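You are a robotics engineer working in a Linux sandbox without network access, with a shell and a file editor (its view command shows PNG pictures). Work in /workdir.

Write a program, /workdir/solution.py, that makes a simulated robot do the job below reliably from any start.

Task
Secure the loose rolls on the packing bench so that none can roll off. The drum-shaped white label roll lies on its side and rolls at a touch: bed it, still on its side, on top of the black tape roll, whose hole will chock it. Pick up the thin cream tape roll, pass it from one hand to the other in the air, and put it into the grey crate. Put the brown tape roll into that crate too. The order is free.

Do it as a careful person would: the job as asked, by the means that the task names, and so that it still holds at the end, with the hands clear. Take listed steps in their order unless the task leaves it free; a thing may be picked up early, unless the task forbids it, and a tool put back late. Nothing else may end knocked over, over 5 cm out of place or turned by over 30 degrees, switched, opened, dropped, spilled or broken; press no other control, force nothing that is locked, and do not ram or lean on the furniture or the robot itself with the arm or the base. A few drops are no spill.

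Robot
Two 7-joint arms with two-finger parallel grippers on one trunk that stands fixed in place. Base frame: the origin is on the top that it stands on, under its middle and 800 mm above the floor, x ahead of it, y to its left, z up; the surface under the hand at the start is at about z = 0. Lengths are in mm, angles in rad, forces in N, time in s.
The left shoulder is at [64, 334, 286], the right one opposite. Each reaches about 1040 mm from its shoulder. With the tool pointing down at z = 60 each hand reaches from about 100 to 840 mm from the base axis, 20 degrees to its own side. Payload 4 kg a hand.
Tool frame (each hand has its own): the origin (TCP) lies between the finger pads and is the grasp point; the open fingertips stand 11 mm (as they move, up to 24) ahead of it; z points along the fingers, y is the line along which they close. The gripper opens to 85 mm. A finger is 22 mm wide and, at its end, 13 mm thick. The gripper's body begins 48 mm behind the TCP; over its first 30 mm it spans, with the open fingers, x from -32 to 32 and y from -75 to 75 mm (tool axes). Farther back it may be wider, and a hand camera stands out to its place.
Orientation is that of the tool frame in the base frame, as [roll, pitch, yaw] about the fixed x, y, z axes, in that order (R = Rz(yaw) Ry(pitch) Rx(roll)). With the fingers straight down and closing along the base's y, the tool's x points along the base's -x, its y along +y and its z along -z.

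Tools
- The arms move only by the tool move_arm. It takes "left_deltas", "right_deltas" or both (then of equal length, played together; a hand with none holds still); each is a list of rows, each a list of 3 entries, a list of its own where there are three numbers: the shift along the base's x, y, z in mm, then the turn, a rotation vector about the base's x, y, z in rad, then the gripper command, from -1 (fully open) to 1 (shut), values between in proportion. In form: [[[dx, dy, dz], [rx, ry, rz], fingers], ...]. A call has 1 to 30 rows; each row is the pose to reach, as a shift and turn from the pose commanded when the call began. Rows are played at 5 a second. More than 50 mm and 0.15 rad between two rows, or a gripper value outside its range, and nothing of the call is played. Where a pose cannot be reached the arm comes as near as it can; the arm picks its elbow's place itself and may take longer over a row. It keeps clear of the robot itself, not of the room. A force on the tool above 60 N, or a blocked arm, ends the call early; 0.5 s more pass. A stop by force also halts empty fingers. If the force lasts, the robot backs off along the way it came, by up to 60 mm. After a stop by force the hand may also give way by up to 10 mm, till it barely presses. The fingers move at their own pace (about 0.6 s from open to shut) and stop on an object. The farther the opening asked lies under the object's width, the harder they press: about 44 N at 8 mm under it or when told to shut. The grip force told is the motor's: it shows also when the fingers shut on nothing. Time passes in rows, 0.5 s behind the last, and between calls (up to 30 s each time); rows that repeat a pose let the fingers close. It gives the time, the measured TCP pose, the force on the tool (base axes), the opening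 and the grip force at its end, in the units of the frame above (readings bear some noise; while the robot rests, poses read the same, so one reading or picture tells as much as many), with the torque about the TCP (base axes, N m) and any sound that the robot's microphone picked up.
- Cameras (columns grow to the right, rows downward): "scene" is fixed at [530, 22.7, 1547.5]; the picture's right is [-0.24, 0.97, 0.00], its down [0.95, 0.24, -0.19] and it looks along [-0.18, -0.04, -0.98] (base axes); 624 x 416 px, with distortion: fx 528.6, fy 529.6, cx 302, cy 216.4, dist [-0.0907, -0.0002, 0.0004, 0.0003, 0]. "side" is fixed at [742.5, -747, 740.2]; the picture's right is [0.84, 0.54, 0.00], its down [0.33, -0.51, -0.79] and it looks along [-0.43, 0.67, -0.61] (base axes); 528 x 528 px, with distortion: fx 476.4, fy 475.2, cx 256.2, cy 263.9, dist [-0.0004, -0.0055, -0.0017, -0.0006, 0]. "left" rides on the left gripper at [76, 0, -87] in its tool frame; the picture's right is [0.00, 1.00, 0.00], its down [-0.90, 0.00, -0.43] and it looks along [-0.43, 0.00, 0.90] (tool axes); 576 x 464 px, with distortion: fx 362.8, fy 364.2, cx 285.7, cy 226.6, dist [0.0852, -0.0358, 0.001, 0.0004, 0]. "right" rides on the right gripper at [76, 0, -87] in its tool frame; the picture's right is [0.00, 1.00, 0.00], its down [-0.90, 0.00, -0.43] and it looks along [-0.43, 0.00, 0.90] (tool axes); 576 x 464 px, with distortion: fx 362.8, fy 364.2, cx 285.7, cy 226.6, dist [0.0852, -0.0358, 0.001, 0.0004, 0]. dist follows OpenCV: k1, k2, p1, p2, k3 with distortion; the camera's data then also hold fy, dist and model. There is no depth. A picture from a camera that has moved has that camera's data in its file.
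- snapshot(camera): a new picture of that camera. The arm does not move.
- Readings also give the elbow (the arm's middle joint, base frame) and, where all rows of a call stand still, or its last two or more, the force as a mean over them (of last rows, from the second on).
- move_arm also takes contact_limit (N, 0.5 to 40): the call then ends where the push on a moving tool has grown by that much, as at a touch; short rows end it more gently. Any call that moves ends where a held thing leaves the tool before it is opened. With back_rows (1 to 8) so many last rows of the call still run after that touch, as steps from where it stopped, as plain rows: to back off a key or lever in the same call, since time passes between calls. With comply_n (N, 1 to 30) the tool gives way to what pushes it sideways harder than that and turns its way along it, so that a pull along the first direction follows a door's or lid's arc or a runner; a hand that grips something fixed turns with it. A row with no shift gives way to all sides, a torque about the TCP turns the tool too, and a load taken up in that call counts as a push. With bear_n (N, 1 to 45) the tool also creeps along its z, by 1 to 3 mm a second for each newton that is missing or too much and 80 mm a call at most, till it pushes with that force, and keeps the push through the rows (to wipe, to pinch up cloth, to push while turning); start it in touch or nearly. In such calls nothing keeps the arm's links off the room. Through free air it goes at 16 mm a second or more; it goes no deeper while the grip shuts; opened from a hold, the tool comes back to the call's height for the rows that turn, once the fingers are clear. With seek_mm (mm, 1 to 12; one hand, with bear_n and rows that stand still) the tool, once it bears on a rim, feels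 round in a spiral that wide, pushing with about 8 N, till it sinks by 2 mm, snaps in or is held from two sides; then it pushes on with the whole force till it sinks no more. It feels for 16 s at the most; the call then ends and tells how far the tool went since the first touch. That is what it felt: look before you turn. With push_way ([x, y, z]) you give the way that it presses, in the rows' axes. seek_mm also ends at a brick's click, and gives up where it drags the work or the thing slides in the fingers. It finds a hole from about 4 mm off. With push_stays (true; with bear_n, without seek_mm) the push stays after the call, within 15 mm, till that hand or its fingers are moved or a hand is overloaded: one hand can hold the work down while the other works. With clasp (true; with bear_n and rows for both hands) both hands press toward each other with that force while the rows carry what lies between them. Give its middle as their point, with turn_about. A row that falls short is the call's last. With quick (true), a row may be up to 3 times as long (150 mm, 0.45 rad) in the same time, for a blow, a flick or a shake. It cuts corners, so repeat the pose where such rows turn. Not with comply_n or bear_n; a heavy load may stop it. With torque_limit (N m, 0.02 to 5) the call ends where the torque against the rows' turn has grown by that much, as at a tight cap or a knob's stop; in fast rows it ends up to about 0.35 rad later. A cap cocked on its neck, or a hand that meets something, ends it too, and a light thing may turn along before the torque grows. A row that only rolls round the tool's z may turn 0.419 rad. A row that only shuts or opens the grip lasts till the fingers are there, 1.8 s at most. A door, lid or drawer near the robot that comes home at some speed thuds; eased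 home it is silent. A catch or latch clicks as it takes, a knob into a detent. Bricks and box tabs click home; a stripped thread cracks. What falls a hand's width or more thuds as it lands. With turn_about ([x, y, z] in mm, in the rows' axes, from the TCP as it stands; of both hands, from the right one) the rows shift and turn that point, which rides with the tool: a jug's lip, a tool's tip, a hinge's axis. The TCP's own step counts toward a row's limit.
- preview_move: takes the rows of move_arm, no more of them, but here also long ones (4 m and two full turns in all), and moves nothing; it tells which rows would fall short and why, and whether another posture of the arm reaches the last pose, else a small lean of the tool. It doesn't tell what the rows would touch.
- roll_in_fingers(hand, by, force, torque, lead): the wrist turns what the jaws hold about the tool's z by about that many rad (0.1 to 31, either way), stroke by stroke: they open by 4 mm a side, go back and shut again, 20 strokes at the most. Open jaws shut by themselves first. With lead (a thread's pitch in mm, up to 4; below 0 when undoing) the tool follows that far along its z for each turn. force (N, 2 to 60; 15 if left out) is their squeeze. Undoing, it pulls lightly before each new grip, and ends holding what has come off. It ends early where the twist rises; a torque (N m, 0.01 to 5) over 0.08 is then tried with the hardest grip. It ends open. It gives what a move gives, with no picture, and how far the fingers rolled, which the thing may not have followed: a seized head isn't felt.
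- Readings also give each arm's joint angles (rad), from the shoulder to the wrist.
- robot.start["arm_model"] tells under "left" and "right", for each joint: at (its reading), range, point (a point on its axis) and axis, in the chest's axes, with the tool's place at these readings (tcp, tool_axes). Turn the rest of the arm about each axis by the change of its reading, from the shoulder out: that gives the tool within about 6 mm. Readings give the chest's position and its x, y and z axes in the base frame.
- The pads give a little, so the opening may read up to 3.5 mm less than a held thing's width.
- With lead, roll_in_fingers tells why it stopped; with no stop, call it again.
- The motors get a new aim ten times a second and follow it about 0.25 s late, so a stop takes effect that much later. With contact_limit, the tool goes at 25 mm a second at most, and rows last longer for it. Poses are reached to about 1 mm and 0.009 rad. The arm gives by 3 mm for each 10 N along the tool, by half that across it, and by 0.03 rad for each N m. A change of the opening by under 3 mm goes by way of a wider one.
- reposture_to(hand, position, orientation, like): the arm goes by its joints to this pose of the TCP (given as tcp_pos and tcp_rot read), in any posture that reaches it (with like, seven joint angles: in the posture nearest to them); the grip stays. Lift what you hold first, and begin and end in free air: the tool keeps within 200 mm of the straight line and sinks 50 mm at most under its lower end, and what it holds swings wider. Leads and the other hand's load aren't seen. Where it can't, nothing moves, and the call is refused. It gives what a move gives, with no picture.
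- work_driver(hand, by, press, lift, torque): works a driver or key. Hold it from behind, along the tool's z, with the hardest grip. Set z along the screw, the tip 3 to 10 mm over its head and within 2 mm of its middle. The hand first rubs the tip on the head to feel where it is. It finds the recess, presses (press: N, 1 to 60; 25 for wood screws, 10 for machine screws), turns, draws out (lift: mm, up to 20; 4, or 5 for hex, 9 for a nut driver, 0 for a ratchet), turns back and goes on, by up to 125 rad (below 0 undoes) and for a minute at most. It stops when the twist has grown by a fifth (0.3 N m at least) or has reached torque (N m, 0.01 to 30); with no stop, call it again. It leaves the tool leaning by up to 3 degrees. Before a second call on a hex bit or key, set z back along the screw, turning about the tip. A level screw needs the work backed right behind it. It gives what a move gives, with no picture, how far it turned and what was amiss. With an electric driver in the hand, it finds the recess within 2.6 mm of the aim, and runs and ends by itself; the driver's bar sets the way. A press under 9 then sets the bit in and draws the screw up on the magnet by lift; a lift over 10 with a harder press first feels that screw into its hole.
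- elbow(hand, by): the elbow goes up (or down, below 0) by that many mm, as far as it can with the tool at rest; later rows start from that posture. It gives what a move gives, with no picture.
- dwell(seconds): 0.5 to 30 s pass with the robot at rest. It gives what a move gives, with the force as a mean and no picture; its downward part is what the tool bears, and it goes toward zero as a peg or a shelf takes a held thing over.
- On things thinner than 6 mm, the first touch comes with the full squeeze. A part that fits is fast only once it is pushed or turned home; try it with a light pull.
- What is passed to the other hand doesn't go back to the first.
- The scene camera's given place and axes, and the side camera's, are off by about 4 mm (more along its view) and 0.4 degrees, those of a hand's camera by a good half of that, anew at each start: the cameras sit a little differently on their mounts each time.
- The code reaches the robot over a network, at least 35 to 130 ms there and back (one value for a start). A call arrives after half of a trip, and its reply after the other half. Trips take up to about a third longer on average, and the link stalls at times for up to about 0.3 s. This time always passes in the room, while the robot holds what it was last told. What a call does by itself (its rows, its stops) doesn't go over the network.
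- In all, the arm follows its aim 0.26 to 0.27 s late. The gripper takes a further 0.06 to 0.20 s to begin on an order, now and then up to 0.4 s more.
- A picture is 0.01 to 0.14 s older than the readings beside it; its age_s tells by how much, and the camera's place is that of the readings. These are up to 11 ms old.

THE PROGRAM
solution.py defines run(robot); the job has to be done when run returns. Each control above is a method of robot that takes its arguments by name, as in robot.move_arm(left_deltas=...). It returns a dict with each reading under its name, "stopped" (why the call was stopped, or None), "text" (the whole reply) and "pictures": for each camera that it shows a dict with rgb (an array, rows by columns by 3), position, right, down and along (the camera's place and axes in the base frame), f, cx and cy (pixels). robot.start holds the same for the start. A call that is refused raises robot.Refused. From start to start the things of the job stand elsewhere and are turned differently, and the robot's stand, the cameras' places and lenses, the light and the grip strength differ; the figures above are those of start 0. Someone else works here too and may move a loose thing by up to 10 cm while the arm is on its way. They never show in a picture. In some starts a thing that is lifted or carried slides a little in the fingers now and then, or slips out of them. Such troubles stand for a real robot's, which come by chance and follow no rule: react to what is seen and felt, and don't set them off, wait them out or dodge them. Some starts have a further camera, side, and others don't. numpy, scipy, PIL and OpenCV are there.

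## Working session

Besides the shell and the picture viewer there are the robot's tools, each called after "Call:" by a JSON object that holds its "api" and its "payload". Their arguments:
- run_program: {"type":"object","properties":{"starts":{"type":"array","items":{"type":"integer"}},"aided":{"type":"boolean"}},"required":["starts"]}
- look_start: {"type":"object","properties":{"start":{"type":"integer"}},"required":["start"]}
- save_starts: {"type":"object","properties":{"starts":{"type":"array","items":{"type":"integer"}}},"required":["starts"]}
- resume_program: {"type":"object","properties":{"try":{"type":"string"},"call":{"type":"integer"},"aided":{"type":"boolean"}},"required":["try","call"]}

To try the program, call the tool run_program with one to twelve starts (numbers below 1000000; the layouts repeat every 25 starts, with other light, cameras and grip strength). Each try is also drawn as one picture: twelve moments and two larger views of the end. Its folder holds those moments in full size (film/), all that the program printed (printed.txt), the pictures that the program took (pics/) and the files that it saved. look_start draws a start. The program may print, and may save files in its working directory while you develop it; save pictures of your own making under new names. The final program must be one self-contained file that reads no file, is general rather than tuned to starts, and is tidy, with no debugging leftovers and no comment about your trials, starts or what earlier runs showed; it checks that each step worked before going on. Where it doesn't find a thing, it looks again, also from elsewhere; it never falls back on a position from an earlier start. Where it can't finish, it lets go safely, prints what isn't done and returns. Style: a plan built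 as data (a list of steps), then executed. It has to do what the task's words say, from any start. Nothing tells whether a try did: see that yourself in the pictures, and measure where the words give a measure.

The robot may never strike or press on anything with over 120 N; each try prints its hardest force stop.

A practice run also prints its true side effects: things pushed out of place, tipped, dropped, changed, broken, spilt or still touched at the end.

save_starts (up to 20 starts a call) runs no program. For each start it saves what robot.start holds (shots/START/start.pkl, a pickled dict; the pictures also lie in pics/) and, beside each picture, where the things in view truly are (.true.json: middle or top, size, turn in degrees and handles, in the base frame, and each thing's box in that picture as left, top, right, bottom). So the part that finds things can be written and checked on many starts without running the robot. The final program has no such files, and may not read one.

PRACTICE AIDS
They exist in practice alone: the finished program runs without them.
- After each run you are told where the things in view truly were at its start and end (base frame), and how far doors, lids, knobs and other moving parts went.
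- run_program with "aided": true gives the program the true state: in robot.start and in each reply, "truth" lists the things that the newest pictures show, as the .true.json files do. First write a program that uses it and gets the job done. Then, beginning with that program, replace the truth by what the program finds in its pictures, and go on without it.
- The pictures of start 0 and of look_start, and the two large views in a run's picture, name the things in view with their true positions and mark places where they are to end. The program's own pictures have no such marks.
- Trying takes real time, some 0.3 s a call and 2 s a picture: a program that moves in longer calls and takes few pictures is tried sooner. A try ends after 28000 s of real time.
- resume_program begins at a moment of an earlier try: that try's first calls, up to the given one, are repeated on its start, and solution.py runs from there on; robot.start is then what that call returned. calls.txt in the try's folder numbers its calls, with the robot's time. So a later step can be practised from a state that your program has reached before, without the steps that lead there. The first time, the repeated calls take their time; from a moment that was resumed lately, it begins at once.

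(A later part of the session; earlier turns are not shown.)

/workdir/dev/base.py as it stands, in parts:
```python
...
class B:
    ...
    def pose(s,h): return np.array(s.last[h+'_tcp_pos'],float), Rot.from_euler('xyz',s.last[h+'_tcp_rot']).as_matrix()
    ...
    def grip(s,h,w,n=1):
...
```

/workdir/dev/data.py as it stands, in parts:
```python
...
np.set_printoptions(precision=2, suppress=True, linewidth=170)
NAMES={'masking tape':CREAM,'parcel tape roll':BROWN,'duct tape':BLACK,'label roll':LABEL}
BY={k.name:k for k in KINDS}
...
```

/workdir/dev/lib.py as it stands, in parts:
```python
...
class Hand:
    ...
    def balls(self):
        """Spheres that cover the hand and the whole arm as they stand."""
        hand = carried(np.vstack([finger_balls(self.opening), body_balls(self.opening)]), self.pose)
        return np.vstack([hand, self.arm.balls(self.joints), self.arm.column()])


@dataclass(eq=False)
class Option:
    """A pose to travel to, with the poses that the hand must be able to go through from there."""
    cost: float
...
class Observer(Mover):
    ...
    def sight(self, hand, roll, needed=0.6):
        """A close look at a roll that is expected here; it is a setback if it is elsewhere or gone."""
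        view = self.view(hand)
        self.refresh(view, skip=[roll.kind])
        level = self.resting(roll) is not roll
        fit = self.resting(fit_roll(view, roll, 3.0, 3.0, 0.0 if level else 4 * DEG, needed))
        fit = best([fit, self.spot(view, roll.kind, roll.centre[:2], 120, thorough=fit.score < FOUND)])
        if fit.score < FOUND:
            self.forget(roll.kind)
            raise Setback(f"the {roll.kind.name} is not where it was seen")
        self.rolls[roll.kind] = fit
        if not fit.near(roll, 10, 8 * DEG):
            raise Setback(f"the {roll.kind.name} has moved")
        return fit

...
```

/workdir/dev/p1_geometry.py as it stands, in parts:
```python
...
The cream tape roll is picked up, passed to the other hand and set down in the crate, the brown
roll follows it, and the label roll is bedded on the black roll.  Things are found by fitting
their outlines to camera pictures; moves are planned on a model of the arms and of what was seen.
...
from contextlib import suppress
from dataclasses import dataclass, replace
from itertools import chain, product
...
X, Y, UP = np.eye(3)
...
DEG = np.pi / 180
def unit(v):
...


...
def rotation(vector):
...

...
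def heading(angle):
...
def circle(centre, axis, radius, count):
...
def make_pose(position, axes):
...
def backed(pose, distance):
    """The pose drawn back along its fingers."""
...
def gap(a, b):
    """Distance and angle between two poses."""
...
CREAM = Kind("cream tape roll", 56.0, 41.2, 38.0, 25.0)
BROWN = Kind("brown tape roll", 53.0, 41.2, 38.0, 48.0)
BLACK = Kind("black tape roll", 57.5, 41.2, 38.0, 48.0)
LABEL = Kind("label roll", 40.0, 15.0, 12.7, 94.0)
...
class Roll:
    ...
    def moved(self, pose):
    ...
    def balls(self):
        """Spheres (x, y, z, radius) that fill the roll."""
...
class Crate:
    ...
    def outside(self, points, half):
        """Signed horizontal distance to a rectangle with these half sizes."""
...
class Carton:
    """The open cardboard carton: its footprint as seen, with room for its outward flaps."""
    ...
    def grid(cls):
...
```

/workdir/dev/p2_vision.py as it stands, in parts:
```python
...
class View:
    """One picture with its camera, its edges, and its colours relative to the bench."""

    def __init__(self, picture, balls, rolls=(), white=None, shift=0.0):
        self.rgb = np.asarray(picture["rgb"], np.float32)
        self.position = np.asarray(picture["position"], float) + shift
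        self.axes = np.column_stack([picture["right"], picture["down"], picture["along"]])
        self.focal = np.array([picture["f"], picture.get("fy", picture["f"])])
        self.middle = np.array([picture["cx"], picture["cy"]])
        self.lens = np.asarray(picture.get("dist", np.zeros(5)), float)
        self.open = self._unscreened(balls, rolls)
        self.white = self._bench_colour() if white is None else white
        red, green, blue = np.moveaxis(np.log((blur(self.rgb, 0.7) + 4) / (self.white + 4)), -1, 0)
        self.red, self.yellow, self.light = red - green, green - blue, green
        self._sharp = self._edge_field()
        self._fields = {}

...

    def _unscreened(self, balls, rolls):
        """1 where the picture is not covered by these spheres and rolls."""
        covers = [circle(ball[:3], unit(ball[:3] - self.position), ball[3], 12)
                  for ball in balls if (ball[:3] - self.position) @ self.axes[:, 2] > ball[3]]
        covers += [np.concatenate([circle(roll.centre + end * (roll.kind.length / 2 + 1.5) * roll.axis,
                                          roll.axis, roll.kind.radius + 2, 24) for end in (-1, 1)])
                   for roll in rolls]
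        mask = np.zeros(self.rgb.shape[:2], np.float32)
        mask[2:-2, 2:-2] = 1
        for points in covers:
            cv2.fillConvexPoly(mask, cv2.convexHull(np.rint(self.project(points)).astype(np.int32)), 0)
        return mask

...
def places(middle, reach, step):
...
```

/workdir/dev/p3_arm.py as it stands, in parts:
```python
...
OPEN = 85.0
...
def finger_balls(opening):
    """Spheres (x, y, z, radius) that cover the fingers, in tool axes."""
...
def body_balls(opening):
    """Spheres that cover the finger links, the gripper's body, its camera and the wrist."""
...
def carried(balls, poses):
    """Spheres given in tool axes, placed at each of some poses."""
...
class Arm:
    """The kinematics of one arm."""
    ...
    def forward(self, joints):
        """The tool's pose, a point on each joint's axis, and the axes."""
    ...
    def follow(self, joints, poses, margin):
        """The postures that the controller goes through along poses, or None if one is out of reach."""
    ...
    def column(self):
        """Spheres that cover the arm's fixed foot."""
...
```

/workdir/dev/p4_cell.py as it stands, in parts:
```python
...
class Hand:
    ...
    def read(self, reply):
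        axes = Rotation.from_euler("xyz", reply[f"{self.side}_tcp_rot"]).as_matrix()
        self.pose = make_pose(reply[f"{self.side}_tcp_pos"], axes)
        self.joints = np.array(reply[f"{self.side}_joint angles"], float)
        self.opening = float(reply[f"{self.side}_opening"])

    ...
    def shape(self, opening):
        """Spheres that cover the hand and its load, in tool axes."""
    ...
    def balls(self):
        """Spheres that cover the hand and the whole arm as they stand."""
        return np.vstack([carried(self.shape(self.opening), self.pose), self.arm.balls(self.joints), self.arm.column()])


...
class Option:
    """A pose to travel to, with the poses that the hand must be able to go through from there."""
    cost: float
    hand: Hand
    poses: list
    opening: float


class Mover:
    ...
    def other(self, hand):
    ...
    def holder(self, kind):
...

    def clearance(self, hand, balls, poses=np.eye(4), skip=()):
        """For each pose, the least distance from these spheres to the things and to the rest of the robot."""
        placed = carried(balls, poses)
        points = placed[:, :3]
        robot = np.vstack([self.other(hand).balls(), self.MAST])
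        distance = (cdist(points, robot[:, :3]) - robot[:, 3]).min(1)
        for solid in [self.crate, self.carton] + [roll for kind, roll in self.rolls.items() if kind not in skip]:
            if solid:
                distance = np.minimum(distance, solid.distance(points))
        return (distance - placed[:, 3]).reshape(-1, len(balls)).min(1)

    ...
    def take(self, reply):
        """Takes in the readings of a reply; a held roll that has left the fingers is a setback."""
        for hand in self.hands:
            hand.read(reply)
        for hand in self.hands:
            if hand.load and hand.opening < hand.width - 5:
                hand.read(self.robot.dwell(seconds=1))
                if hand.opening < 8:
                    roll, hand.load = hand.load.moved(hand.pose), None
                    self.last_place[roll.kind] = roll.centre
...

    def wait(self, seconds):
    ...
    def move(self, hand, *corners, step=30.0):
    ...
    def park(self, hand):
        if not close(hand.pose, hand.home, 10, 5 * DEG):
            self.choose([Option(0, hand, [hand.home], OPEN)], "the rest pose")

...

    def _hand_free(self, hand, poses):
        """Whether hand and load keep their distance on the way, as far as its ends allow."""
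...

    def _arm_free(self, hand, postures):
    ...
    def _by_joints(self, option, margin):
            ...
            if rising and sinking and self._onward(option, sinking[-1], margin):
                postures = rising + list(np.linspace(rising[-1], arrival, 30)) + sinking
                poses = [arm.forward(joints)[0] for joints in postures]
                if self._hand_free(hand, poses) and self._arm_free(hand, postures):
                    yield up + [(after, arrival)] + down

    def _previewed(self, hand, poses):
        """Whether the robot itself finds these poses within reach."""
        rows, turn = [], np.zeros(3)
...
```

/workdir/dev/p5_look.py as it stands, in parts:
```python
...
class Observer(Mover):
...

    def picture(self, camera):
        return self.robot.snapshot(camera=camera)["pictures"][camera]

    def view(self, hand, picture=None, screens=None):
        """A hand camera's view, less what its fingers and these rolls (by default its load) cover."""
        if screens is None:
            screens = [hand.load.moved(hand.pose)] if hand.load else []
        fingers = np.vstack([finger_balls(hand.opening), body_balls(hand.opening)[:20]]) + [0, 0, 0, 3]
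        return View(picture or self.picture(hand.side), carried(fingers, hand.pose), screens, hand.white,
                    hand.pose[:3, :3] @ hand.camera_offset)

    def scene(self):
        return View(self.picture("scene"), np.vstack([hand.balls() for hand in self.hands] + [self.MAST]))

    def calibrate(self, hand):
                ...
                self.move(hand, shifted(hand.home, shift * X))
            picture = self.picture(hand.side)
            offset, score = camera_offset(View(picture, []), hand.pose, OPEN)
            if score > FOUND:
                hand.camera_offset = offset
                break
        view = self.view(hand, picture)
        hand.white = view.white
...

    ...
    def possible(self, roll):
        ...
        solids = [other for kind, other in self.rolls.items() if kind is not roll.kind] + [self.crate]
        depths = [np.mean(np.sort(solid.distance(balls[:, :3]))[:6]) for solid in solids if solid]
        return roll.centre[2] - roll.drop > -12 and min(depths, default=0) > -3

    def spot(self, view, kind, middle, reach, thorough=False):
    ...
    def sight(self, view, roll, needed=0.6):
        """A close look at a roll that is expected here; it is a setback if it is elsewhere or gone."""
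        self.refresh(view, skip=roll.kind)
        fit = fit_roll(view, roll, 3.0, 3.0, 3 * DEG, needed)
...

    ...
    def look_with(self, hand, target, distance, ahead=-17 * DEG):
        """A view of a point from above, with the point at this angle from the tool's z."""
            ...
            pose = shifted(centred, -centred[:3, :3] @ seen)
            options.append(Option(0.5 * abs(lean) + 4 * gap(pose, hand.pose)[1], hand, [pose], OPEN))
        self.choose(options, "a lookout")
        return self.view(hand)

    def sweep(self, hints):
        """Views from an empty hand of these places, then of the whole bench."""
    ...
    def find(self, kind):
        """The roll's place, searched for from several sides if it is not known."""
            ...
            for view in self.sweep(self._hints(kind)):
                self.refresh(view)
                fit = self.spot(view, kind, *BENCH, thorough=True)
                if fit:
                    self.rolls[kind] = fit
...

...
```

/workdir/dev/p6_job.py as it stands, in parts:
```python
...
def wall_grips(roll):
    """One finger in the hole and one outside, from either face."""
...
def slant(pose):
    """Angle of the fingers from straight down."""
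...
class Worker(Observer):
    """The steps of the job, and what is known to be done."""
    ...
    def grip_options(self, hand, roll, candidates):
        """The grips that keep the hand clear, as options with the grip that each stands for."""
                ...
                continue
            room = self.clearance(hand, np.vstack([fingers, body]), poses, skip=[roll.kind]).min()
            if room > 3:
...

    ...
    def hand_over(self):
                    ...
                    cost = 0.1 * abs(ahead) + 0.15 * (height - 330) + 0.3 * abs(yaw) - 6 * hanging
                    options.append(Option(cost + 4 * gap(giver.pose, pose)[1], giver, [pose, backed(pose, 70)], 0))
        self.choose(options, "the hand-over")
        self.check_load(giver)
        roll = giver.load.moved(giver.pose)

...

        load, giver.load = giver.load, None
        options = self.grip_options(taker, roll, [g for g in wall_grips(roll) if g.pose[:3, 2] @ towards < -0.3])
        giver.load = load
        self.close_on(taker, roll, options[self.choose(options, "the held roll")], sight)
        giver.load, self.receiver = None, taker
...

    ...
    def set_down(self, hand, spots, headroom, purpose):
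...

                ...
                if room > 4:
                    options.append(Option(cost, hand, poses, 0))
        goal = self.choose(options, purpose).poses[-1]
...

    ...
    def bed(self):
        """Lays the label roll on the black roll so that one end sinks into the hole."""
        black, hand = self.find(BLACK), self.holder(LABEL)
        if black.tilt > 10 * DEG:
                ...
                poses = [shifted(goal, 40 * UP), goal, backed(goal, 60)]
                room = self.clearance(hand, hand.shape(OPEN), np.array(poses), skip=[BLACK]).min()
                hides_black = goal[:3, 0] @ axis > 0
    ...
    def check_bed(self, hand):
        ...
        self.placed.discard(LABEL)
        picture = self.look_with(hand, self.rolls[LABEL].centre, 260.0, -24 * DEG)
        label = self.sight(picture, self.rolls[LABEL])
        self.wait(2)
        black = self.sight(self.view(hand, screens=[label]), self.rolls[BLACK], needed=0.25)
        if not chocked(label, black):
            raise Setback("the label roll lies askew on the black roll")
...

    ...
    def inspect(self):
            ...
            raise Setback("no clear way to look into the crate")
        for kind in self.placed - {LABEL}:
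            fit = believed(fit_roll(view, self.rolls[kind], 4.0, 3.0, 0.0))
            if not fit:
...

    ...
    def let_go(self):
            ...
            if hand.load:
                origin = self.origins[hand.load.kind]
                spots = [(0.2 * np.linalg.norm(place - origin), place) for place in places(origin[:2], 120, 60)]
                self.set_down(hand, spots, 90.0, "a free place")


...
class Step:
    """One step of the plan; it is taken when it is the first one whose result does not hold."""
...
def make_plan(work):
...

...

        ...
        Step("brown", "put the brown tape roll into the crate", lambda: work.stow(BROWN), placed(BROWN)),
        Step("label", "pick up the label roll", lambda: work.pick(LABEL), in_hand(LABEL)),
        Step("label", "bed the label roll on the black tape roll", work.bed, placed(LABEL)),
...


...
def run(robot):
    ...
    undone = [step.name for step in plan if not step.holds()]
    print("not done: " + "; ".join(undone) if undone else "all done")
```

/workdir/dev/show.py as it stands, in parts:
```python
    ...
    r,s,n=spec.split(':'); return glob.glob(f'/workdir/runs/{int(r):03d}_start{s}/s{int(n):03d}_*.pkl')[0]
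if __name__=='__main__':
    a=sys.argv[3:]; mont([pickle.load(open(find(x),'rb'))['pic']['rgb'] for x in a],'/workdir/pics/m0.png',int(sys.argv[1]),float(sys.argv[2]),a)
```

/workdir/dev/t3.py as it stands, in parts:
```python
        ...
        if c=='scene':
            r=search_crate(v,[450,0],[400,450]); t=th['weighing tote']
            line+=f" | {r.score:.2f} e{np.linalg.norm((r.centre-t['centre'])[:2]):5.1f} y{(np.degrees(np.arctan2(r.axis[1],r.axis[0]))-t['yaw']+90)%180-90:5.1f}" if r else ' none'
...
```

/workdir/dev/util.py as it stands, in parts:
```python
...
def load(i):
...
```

```bash
cd /workdir/dev; cat > ed.py <<'E'
def sub(f,a,b,n=1):
    f='/workdir/dev/'+{'1':'p1_geometry.py','2':'p2_vision.py','3':'p3_arm.py','4':'p4_cell.py','5':'p5_look.py','6':'p6_job.py'}.get(f,f)
    s=open(f).read(); assert s.count(a)>=1,(f,a); open(f,'w').write(s.replace(a,b) if n==0 else s.replace(a,b,n))
E
python3 - <<'E'
from ed import sub
sub('1','from dataclasses','from copy import copy\nfrom dataclasses')
sub('2','def __init__(self, picture, balls, rolls=(), white=None, shift=0.0):','def __init__(self, picture, balls=(), white=None, shift=0.0):')
sub('2','''        self.open = self._unscreened(balls, rolls)
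''','''        self.open = self._uncovered(circle(ball[:3], unit(ball[:3] - self.position), ball[3], 12)
                                    for ball in balls if (ball[:3] - self.position) @ self.axes[:, 2] > ball[3])
''')
s=open('p2_vision.py').read()
a=s.index('    def _unscreened'); b=s.index('        mask = np.zeros(self.rgb')
s=s[:a]+'''    def past(self, roll):
        """This view less what a roll covers."""
        rims = [circle(roll.centre + end * (roll.kind.length / 2 + 1.5) * roll.axis, roll.axis, roll.kind.radius + 2, 24)
                for end in (-1, 1)]
        view = copy(self)
        view.open, view._fields = self.open * self._uncovered([np.concatenate(rims)]), {}
        return view

    def _uncovered(self, covers):
        """1 where the picture is not covered by the hull of any of these sets of points."""
'''+s[b:]
open('p2_vision.py','w').write(s)
sub('4','''        return np.vstack([carried(self.shape(self.opening), self.pose), self.arm.balls(self.joints), self.arm.column()])
''','''        hand = carried(np.vstack([finger_balls(self.opening), body_balls(self.opening)]), self.pose)
        return np.vstack([hand, self.arm.balls(self.joints), self.arm.column()])

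    def held(self):
        """The load in the base frame."""
        return self.load and self.load.moved(self.pose)
''')
sub('4','''    opening: float
''','''    opening: float = OPEN  # taken on arrival, if the hand is empty
''')
sub('4','[hand.home], OPEN)','[hand.home])')
sub('4','poses=np.eye(4), skip=()','poses=np.eye(4), skip=None')
sub('4','''        robot = np.vstack([self.other(hand).balls(), self.MAST])
''','''        other = self.other(hand)
        robot = np.vstack([other.balls(), self.MAST])
''')
sub('4','''        for solid in [self.crate, self.carton] + [roll for kind, roll in self.rolls.items() if kind not in skip]:
            if solid:
                distance = np.minimum(distance, solid.distance(points))
''','''        rolls = [roll for roll in (other.held(), *self.rolls.values()) if roll and roll.kind is not skip]
        for solid in filter(None, [self.crate, self.carton, *rolls]):
            distance = np.minimum(distance, solid.distance(points))
''')
sub('4','roll, hand.load = hand.load.moved(hand.pose), None','roll, hand.load = hand.held(), None')
sub('4','''                postures = rising + list(np.linspace(rising[-1], arrival, 30)) + sinking
                poses = [arm.forward(joints)[0] for joints in postures]
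                if self._hand_free(hand, poses) and self._arm_free(hand, postures):
''','''                postures = rising + list(np.linspace(rising[-1], arrival, 30)) + sinking
                poses = np.array([arm.forward(joints)[0] for joints in postures])
                swing = poses[len(rising):-len(sinking), :3, 3]
                direct = (cdist(swing, np.linspace(swing[0], swing[-1], 30)).min(1).max() < 180
                          and swing[:, 2].min() > swing[[0, -1], 2].min() - 40)
                if direct and self._hand_free(hand, poses) and self._arm_free(hand, postures):
''')
s=open('p5_look.py').read()
a=s.index('    def picture('); b=s.index('    def scene(')
s=s[:a]+'''    def picture(self, camera):
        return self.robot.snapshot(camera=camera)["pictures"][camera]

    def view(self, hand, picture=None):
        """A hand camera's view, less what its fingers cover."""
        fingers = np.vstack([finger_balls(hand.opening), body_balls(hand.opening)[:20]]) + [0, 0, 0, 3]
        return View(picture or self.picture(hand.side), carried(fingers, hand.pose), hand.white,
                    hand.pose[:3, :3] @ hand.camera_offset)

'''+s[b:]
open('p5_look.py','w').write(s)
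sub('5','View(picture, [])','View(picture)')
sub('5','''        picture = self.picture(hand.side)
        fit = self.in_air(self.view(hand, picture, screens=[]), hand.load.moved(hand.pose))
        if fit:
            hand.load = fit.moved(np.linalg.inv(hand.pose))
        return self.view(hand, picture)
''','''        view = self.view(hand)
        fit = self.in_air(view, hand.held())
        if fit:
            hand.load = fit.moved(np.linalg.inv(hand.pose))
        return view.past(hand.held())
''')
sub('5','''        depths = [np.mean(np.sort(solid.distance(balls[:, :3]))[:6]) for solid in solids if solid]
        return roll.centre[2] - roll.drop > -12 and min(depths, default=0) > -3
''','''        room = [np.mean(np.sort(solid.distance(balls[:, :3]) - balls[:, 3])[:4]) for solid in solids]
        return roll.centre[2] - roll.drop > -12 and min(room) > -8
''')
sub('5','hand, [pose], OPEN))','hand, [pose]))')
sub('5','''        self.choose(options, "a lookout")
''','''        self.choose(options, "a lookout")
        self.wait(1)
''')
sub('6','skip=[roll.kind]','skip=roll.kind'); sub('6','skip=[BLACK]','skip=BLACK')
sub('6','[pose, backed(pose, 70)], 0)','[pose, backed(pose, 70)])'); sub('6','hand, poses, 0)','hand, poses)',0)
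sub('6','roll = giver.load.moved(giver.pose)','roll = giver.held()')
sub('6','''        load, giver.load = giver.load, None
        options = self.grip_options(taker, roll, [g for g in wall_grips(roll) if g.pose[:3, 2] @ towards < -0.3])
        giver.load = load
''','''        facing = [grip for grip in wall_grips(roll) if grip.pose[:3, 2] @ towards < -0.3]
        options = self.grip_options(taker, roll, facing)
''')
sub('6','hand.load.moved(hand.pose)','hand.held()',0)
sub('6','black, hand = self.find(BLACK), self.holder(LABEL)','black, hand = self.rolls[BLACK], self.holder(LABEL)')
sub('6','''        picture = self.look_with(hand, self.rolls[LABEL].centre, 260.0, -24 * DEG)
        label = self.sight(picture, self.rolls[LABEL])
        self.wait(2)
        black = self.sight(self.view(hand, screens=[label]), self.rolls[BLACK], needed=0.25)
''','''        view = self.look_with(hand, self.rolls[LABEL].centre, 260.0, -24 * DEG)
        label = self.sight(view, self.rolls[LABEL])
        black = self.sight(view.past(label), self.rolls[BLACK], needed=0.25)
''')
sub('6','''        for kind in self.placed - {LABEL}:
''','''        self.refresh(view)
        for kind in self.placed - {LABEL}:
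''')
sub('6','''        Step("label", "pick up the label roll"''','''        Step("label", "find the black tape roll", lambda: work.find(BLACK), lambda: BLACK in work.rolls, 4),
        Step("label", "pick up the label roll"''')
sub('6','''                origin = self.origins[hand.load.kind]
                spots = [(0.2 * np.linalg.norm(place - origin), place) for place in places(origin[:2], 120, 60)]
''','''                origin = self.origins[hand.load.kind]
                around = np.vstack([places(middle[:2], 120, 60) for middle in (origin, hand.pose[:, 3])])
                spots = [(0.2 * np.linalg.norm(place - origin), place) for place in around]
''')
E
cat > probe.py <<'E'


# ======== development probe ========
import pickle as _pk, time as _tm, builtins as _bi, traceback as _tb
np.set_printoptions(precision=1, suppress=True, linewidth=170)
_NAMES={CREAM:'masking tape',BROWN:'parcel tape roll',BLACK:'duct tape',LABEL:'label roll'}
_LOG=[]
def _log(*a): _LOG.append(' '.join(str(x) for x in a)); open('log.txt','a').write(_LOG[-1]+'\n')
def print(*a):
    _log(*a)
    if 'setback' in a[0] or 'done' in a[0]: _bi.print(*a)
class _Spy:
    def __init__(s,r):
        s.r=r; s.start=r.start; s.Refused=r.Refused; s.truth={}; s.n=0; s.last=r.start; s.t=0; s.note(r.start); s.work=None
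        _pk.dump(dict(r.start),open('start.pkl','wb'))
    def note(s,rep):
        if 'clock' in rep: s.last=rep; s.t=rep['clock']
        for x in rep.get('truth') or []:
            if 'cardboard' in x['name']: continue
            o=s.truth.get(x['name']); s.truth[x['name']]=x
            held=s.n and s.work and any(h.load and _NAMES[h.load.kind]==x['name'] for h in s.work.hands)
            if o and not held and 'size' in x and np.linalg.norm(np.subtract(o['centre'],x['centre']))>(3 if x['name'] in _NAMES.values() else 1.5): _log(f'      T {s.t} #{s.n} {x["name"]} {o["centre"]} -> {x["centre"]} yaw {x["yaw"]} tilt {x["tilt"]}')
    def __getattr__(s,name):
        f=getattr(s.r,name)
        def g(**k):
            s.n+=1
            try: rep=f(**k)
            except s.Refused as e: _log('      REFUSED',name,e); raise
            s.note(rep)
            if name=='snapshot':
                w=s.work
                _pk.dump(dict(pic={a:b for a,b in rep['pictures'][k['camera']].items()},truth=rep.get('truth'),cam=k['camera'],by=[x.name for x in _tb.extract_stack()[-7:-1]],
                    hands={h.side:dict(pose=h.pose,opening=h.opening,joints=h.joints,off=h.camera_offset,white=h.white,load=h.load and (h.load.kind.name,h.load.centre,h.load.axis)) for h in w.hands},
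                    rolls={q.name:(r.centre,r.axis) for q,r in w.rolls.items()},crate=w.crate and (w.crate.centre,w.crate.axis)),open(f's{s.n:03d}_{k["camera"]}.pkl','wb'))
            elif name in('move_arm','reposture_to'):
                h=k.get('hand') or ('left' if 'left_deltas' in k else 'right')
                _log(f'      m #{s.n} t{s.t} {name[:4]} {h[0]} {np.array(rep[h+"_tcp_pos"]).round().astype(int)} o{rep[h+"_opening"]} F{np.array(rep[h+"_contact_force"])} q{np.array(rep[h+"_joint angles"])}',(rep['stopped'] or '')[:75],[f'{a}:{b}' for a,b in rep.items() if 'sound' in a or 'hear' in a or 'micro' in a] or '')
            elif name=='preview_move' and 'short' in rep['text']: _log('      preview',rep['text'][:200])
            return rep
        return g
def _err(spy,fit):
    t=spy.truth.get(_NAMES[fit.kind]); 
    return f'{fit.kind.name[:5]} s{fit.score:.2f} c{fit.centre} tilt{fit.tilt/DEG:.1f} yaw{np.degrees(np.arctan2(fit.axis[1],fit.axis[0]))%180:.0f}'+(f' ERR{fit.centre-t["centre"]} T({t["yaw"]%180:.0f},{t["tilt"]})' if t and spy.start.get('truth') else '')
def _wrap(cls,name,show):
    f=getattr(cls,name)
    def g(self,*a,**k):
        t=_tm.process_time(); r=f(self,*a,**k); show(self,r,_tm.process_time()-t,a); return r
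    setattr(cls,name,g)
for _n in('spot','in_air','sight'):
    _wrap(Observer,_n,lambda w,r,t,a,n=_n:_log(f'    {n} #{w.robot.n} {t:.1f}s',_err(w.robot,r) if r else ('None',getattr(a[1],'kind',a[1]).name)))
_wrap(Observer,'check_load',lambda w,r,t,a:_log(f'    load {a[0].side} {a[0].load.kind.name[:5]} {a[0].load.centre} {np.degrees(a[0].load.axis)}'))
_wrap(Mover,'choose',lambda w,r,t,a:_log(f'    chose {a[1]}: {r.hand.side} cost {r.cost:.0f} {t:.1f}s slant {slant(r.poses[-1])/DEG:.0f} x{r.poses[-1][:3,0]}'))
_wrap(Observer,'find_crate',lambda w,r,t,a:_log(f'    crate s{w.crate.score:.2f}',w.crate.centre,np.degrees(np.arctan2(w.crate.axis[1],w.crate.axis[0])).round(1),w.robot.truth.get('weighing tote',{}).get('centre'),[h.camera_offset for h in w.hands],[h.white for h in w.hands]))
_init=Worker.__init__
def _i(self,robot): _init(self,robot); robot.work=self
Worker.__init__=_i
_run=run
def run(robot):
    _run(_Spy(robot)); _log('cpu',round(_tm.process_time()))
E
./build.sh; cat > fake.py <<'E'
"""kinematic dry run of the plan on random layouts"""
import sys,time,pickle,numpy as np,lib
from lib import *
from util import load
np.set_printoptions(precision=1,suppress=True,linewidth=170)
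class Fake:
    class Refused(Exception): pass
    def __init__(s,start):
        s.start=start; s.arm={h:Arm(start,h) for h in('left','right')}; s.q={h:np.array(start[h+'_joint angles'],float) for h in s.arm}
        s.o={h:85. for h in s.arm}; s.width=0; s.repo=0; s.q3=0; s.log=[]
    def rep(s):
        r={'stopped':None,'text':''}
        for h in s.arm:
            p=s.arm[h].forward(s.q[h])[0]; r[h+'_tcp_pos']=p[:3,3]; r[h+'_tcp_rot']=Rotation.from_matrix(p[:3,:3]).as_euler('xyz'); r[h+'_joint angles']=s.q[h]; r[h+'_opening']=s.o[h]
        return r
    def move_arm(s,contact_limit=None,**k):
        (n,rows),=k.items(); h=n.split('_')[0]; a=s.arm[h]; p=a.forward(s.q[h])[0]; last=p
        for sh,tu,f in rows:
            g=make_pose(p[:3,3]+sh,rotation(tu)@p[:3,:3]); d,an=gap(g,last); assert d<=50 and an<=0.15,(d,an); last=g
            r=a.follow(s.q[h],[g],0.0)
            if not r: s.log.append('short'); break
            s.q[h]=r[0]
        s.o[h]=(1-f)*42.5 if f<0.99 else (s.width if s.o[h]>s.width+8 or s.o[h]>84 else s.o[h])
        return s.rep()
    def reposture_to(s,hand,position,orientation,like): s.q[hand]=np.array(like); s.repo+=1; return s.rep()
    def dwell(s,seconds): return s.rep()
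    def preview_move(s,**k): return {'text':'ok'}
class V:
    def past(s,r): return s
class W(Worker):
    def survey(s):
        s.carton=s.robot.carton
        for h in s.hands: s.park(h)
        s.crate=s.robot.crate; next(s.sweep([s.crate.centre])); s.rolls=dict(s.robot.rolls); s.surveyed=True
    def view(s,hand,picture=None): return V()
    def refresh(s,*a,**k): pass
    def in_air(s,v,r): return r
    def sight(s,v,r,needed=0): return r
    def close_on(s,hand,roll,grip,sight): s.robot.width=grip.width-1.5; super().close_on(hand,roll,grip,sight)
    def lower(s,hand,goal): s.move(hand,goal)
    def choose(s,options,purpose):
        t=time.process_time(); n=s.robot.repo
        try: o=super().choose(options,purpose)
        finally: t=time.process_time()-t
        s.robot.log.append(f'{purpose.replace("the ","")[:7]}:{o.hand.side[0]}{"J"*(s.robot.repo-n)}{o.cost:.0f}'+(f'({t:.0f}s)' if t>2 else '')+(f'[q3 {o.hand.joints[2]:.1f}]' if abs(o.hand.joints[2])>.75 else '')); return o
lib.Worker=W; lib.fit_roll=lambda v,r,*a,**k: replace(r,score=1)
def layout(i,wild):
    st,th=load(i%25); rng=np.random.default_rng(i); f=Fake(st)
    cx=th['right box flap']['centre'][0]; g=Carton.grid(); f.carton=Carton((abs(g[...,0]-cx)<175)&(abs(g[...,1]+710)<155))
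    N={'masking tape':CREAM,'parcel tape roll':BROWN,'duct tape':BLACK,'label roll':LABEL}
    while True:
        t=th['weighing tote']; f.crate=Crate(np.array(t['centre'])*[1,1,0]+wild*rng.uniform(-.4,.4,3)*[1,1,0],heading(np.radians(t['yaw']+wild*rng.uniform(-.08,.08))))
        f.rolls={}
        for n,k in N.items():
            t=th[n]; c=np.array(t['centre'],float)+wild*rng.uniform(0,1)**.5*heading(rng.uniform(0,7)); c[2]=40 if k is LABEL else k.length/2
            f.rolls[k]=Roll(k,c,heading(np.radians(t['yaw'])+(wild>0)*rng.uniform(0,7)) if k is LABEL else UP)
        ok=all(f.crate.outside(r.centre,Crate.INNER)>0 and min((o.distance(r.balls()[:,:3])-r.balls()[:,3]).min() for o in [f.crate,f.carton]+[q for q in f.rolls.values() if q is not r])>(12 if wild else -99) and np.linalg.norm(r.centre[:2]-[60,-330])>120 and np.linalg.norm(r.centre[:2])>120 for r in f.rolls.values())
        if ok: return f
if __name__=='__main__':
    a,b,wild=map(int,sys.argv[1:4])
    for i in range(a,b):
        f=layout(i,wild); out=[]; lib.print=lambda x: out.append(x); t=time.process_time(); lib.run(f)
        bad=[o.strip() for o in out if 'setback' in o or 'not done' in o]
        if bad or len(sys.argv)>4: print(i,f'{time.process_time()-t:.0f}s',' '.join(l for l in f.log if len(sys.argv)>4 and not l.startswith('rest')))
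        if bad: print('    ',{b:bad.count(b) for b in bad},'crate',f.crate.centre[:2],[(k.name[:5],r.centre[:2].round().tolist()) for k,r in f.rolls.items()],f.rolls[LABEL].axis[:2])
        sys.stdout.flush()
E
export OMP_NUM_THREADS=1 OPENBLAS_NUM_THREADS=1; (python3 fake.py 0 13 0 v > /tmp/a.txt 2>&1 & python3 fake.py 13 25 0 v > /tmp/b.txt 2>&1; wait); cat /tmp/a.txt /tmp/b.txt
```

```text
1564 ../solution.py
/workdir/dev/lib.py:782: UserWarning: Gimbal lock detected. Setting third angle to zero since it is not possible to uniquely determine all angles.
  if self.take(self.robot.move_arm(**rows, **limits))["stopped"]:
0 16s a looko:l0 cream t:r0 hand-ov:r2 held ro:l6 crate's:l19 brown t:r0 crate's:rJ24 label r:r17 black t:r2 a looko:r1 a looko:l0 a looko:r0
1 16s a looko:l0 cream t:r0 hand-ov:r2 held ro:l6 crate's:l19 brown t:r0 crate's:r31 label r:r7 black t:r1 a looko:r1 a looko:l0 a looko:r0
2 15s a looko:l0 cream t:r0 hand-ov:r2 held ro:l6 crate's:l19 brown t:r0 crate's:rJ24 label r:r4 black t:r0 a looko:r0 a looko:l0 a looko:r0
3 15s a looko:l0 cream t:r0 hand-ov:r2 held ro:l6 crate's:l19 brown t:r0 crate's:rJ24 label r:r3 black t:r2 a looko:r0 a looko:l0 a looko:r0
4 14s a looko:l0 cream t:r0 hand-ov:r2 held ro:l6 crate's:l19 brown t:r0 crate's:rJ24 label r:r3 black t:r0 a looko:r1 a looko:l0 a looko:r0
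5 13s a looko:l0 cream t:r0 hand-ov:r2 held ro:l6 crate's:l19 brown t:r0 crate's:r31 label r:rJ9 black t:r1 a looko:r0 a looko:l0 a looko:r0
/workdir/dev/lib.py:805: UserWarning: Gimbal lock detected. Setting third angle to zero since it is not possible to uniquely determine all angles.
  reply = self.robot.reposture_to(
6 15s a looko:l0 cream t:r0 hand-ov:r2 held ro:l6 crate's:l19 brown t:r0 crate's:rJ24 label r:r6 black t:r1 a looko:r1 a looko:l0 a looko:r0
7 14s a looko:l0 cream t:r0 hand-ov:r2 held ro:l6 crate's:l19 brown t:r0 crate's:r31 label r:r12 black t:r3 a looko:r0 a looko:l0 a looko:r0
8 15s a looko:l0 cream t:r3 hand-ov:r1 held ro:l7 crate's:l19 brown t:r0 crate's:r31 label r:r16 black t:r1 a looko:r0 a looko:l0 a looko:r0
9 14s a looko:l11 cream t:r0 hand-ov:r2 held ro:l6 crate's:l19 brown t:r0 crate's:r42 label r:r5 black t:r0 a looko:r1 a looko:l11 a looko:r0
10 13s a looko:l0 cream t:r0 hand-ov:r2 held ro:l6 crate's:l19 brown t:r0 crate's:r29 label r:r8 black t:r2 a looko:r0 a looko:l0 a looko:r0
11 15s a looko:l2 cream t:r0 hand-ov:r2 held ro:l6 crate's:l19 brown t:r0 crate's:r25 label r:r14 black t:r1 a looko:r1 a looko:l2 a looko:r0
12 12s a looko:l0 cream t:r0 hand-ov:r2 held ro:l6 crate's:l19 brown t:r0 crate's:r31 label r:r9 black t:r1 a looko:r1 a looko:l0 a looko:r0
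13 17s a looko:l0 cream t:r3 hand-ov:r1 held ro:l7 crate's:l20 brown t:r0 crate's:rJ32 label r:r16 black t:r1 a looko:r1 a looko:l0 a looko:r0
14 16s a looko:l0 cream t:r2 hand-ov:r1 held ro:l7 crate's:l19 brown t:r0 crate's:r30 label r:r1 black t:r12 a looko:r1 a looko:l0 a looko:r0
/workdir/dev/lib.py:782: UserWarning: Gimbal lock detected. Setting third angle to zero since it is not possible to uniquely determine all angles.
  if self.take(self.robot.move_arm(**rows, **limits))["stopped"]:
15 14s a looko:l0 cream t:r0 hand-ov:r2 held ro:l6 crate's:l19 brown t:r0 crate's:r28 label r:r1 black t:r0 a looko:r1 a looko:l0 a looko:r0
16 14s a looko:l0 cream t:r1 hand-ov:r2 held ro:l6 crate's:l19 brown t:r0 crate's:r30 label r:r7 black t:r3 a looko:r0 a looko:l0 a looko:r0
17 14s a looko:l0 cream t:r0 hand-ov:r2 held ro:l6 crate's:l19 brown t:r0 crate's:r31 label r:r1 black t:r0 a looko:r1 a looko:l0 a looko:r0
18 14s a looko:l0 cream t:r0 hand-ov:r2 held ro:l6 crate's:l19 brown t:r0 crate's:rJ24 label r:r2 black t:r0 a looko:r0 a looko:l0 a looko:r0
/workdir/dev/lib.py:805: UserWarning: Gimbal lock detected. Setting third angle to zero since it is not possible to uniquely determine all angles.
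  reply = self.robot.reposture_to(
19 17s a looko:l11 cream t:r0 hand-ov:r2 held ro:l6 crate's:l19 brown t:r0 crate's:r25 label r:r9 black t:r0 a looko:r1 a looko:l11 a looko:r0
20 14s a looko:l0 cream t:r0 hand-ov:r2 held ro:l6 crate's:l19 brown t:r0 crate's:r31 label r:rJ10 black t:r1 a looko:r1 a looko:l0 a looko:r0
21 14s a looko:l0 cream t:r0 hand-ov:r2 held ro:l6 crate's:l19 brown t:r0 crate's:r31 label r:r1 black t:r0 a looko:r1 a looko:l0 a looko:r0
22 14s a looko:l0 cream t:r3 hand-ov:r1 held ro:l7 crate's:l19 brown t:r0 crate's:r31 label r:r14 black t:r1 a looko:r1 a looko:l0 a looko:r0
23 13s a looko:l0 cream t:r0 hand-ov:r2 held ro:l6 crate's:l20 brown t:r0 crate's:r32 label r:r15 black t:r1 a looko:r1 a looko:l0 a looko:r0
24 14s a looko:l0 cream t:r2 hand-ov:r3 held ro:l6 crate's:l19 brown t:r0 crate's:r24 label r:r12 black t:r1 a looko:r1 a looko:l0 a looko:r0
```

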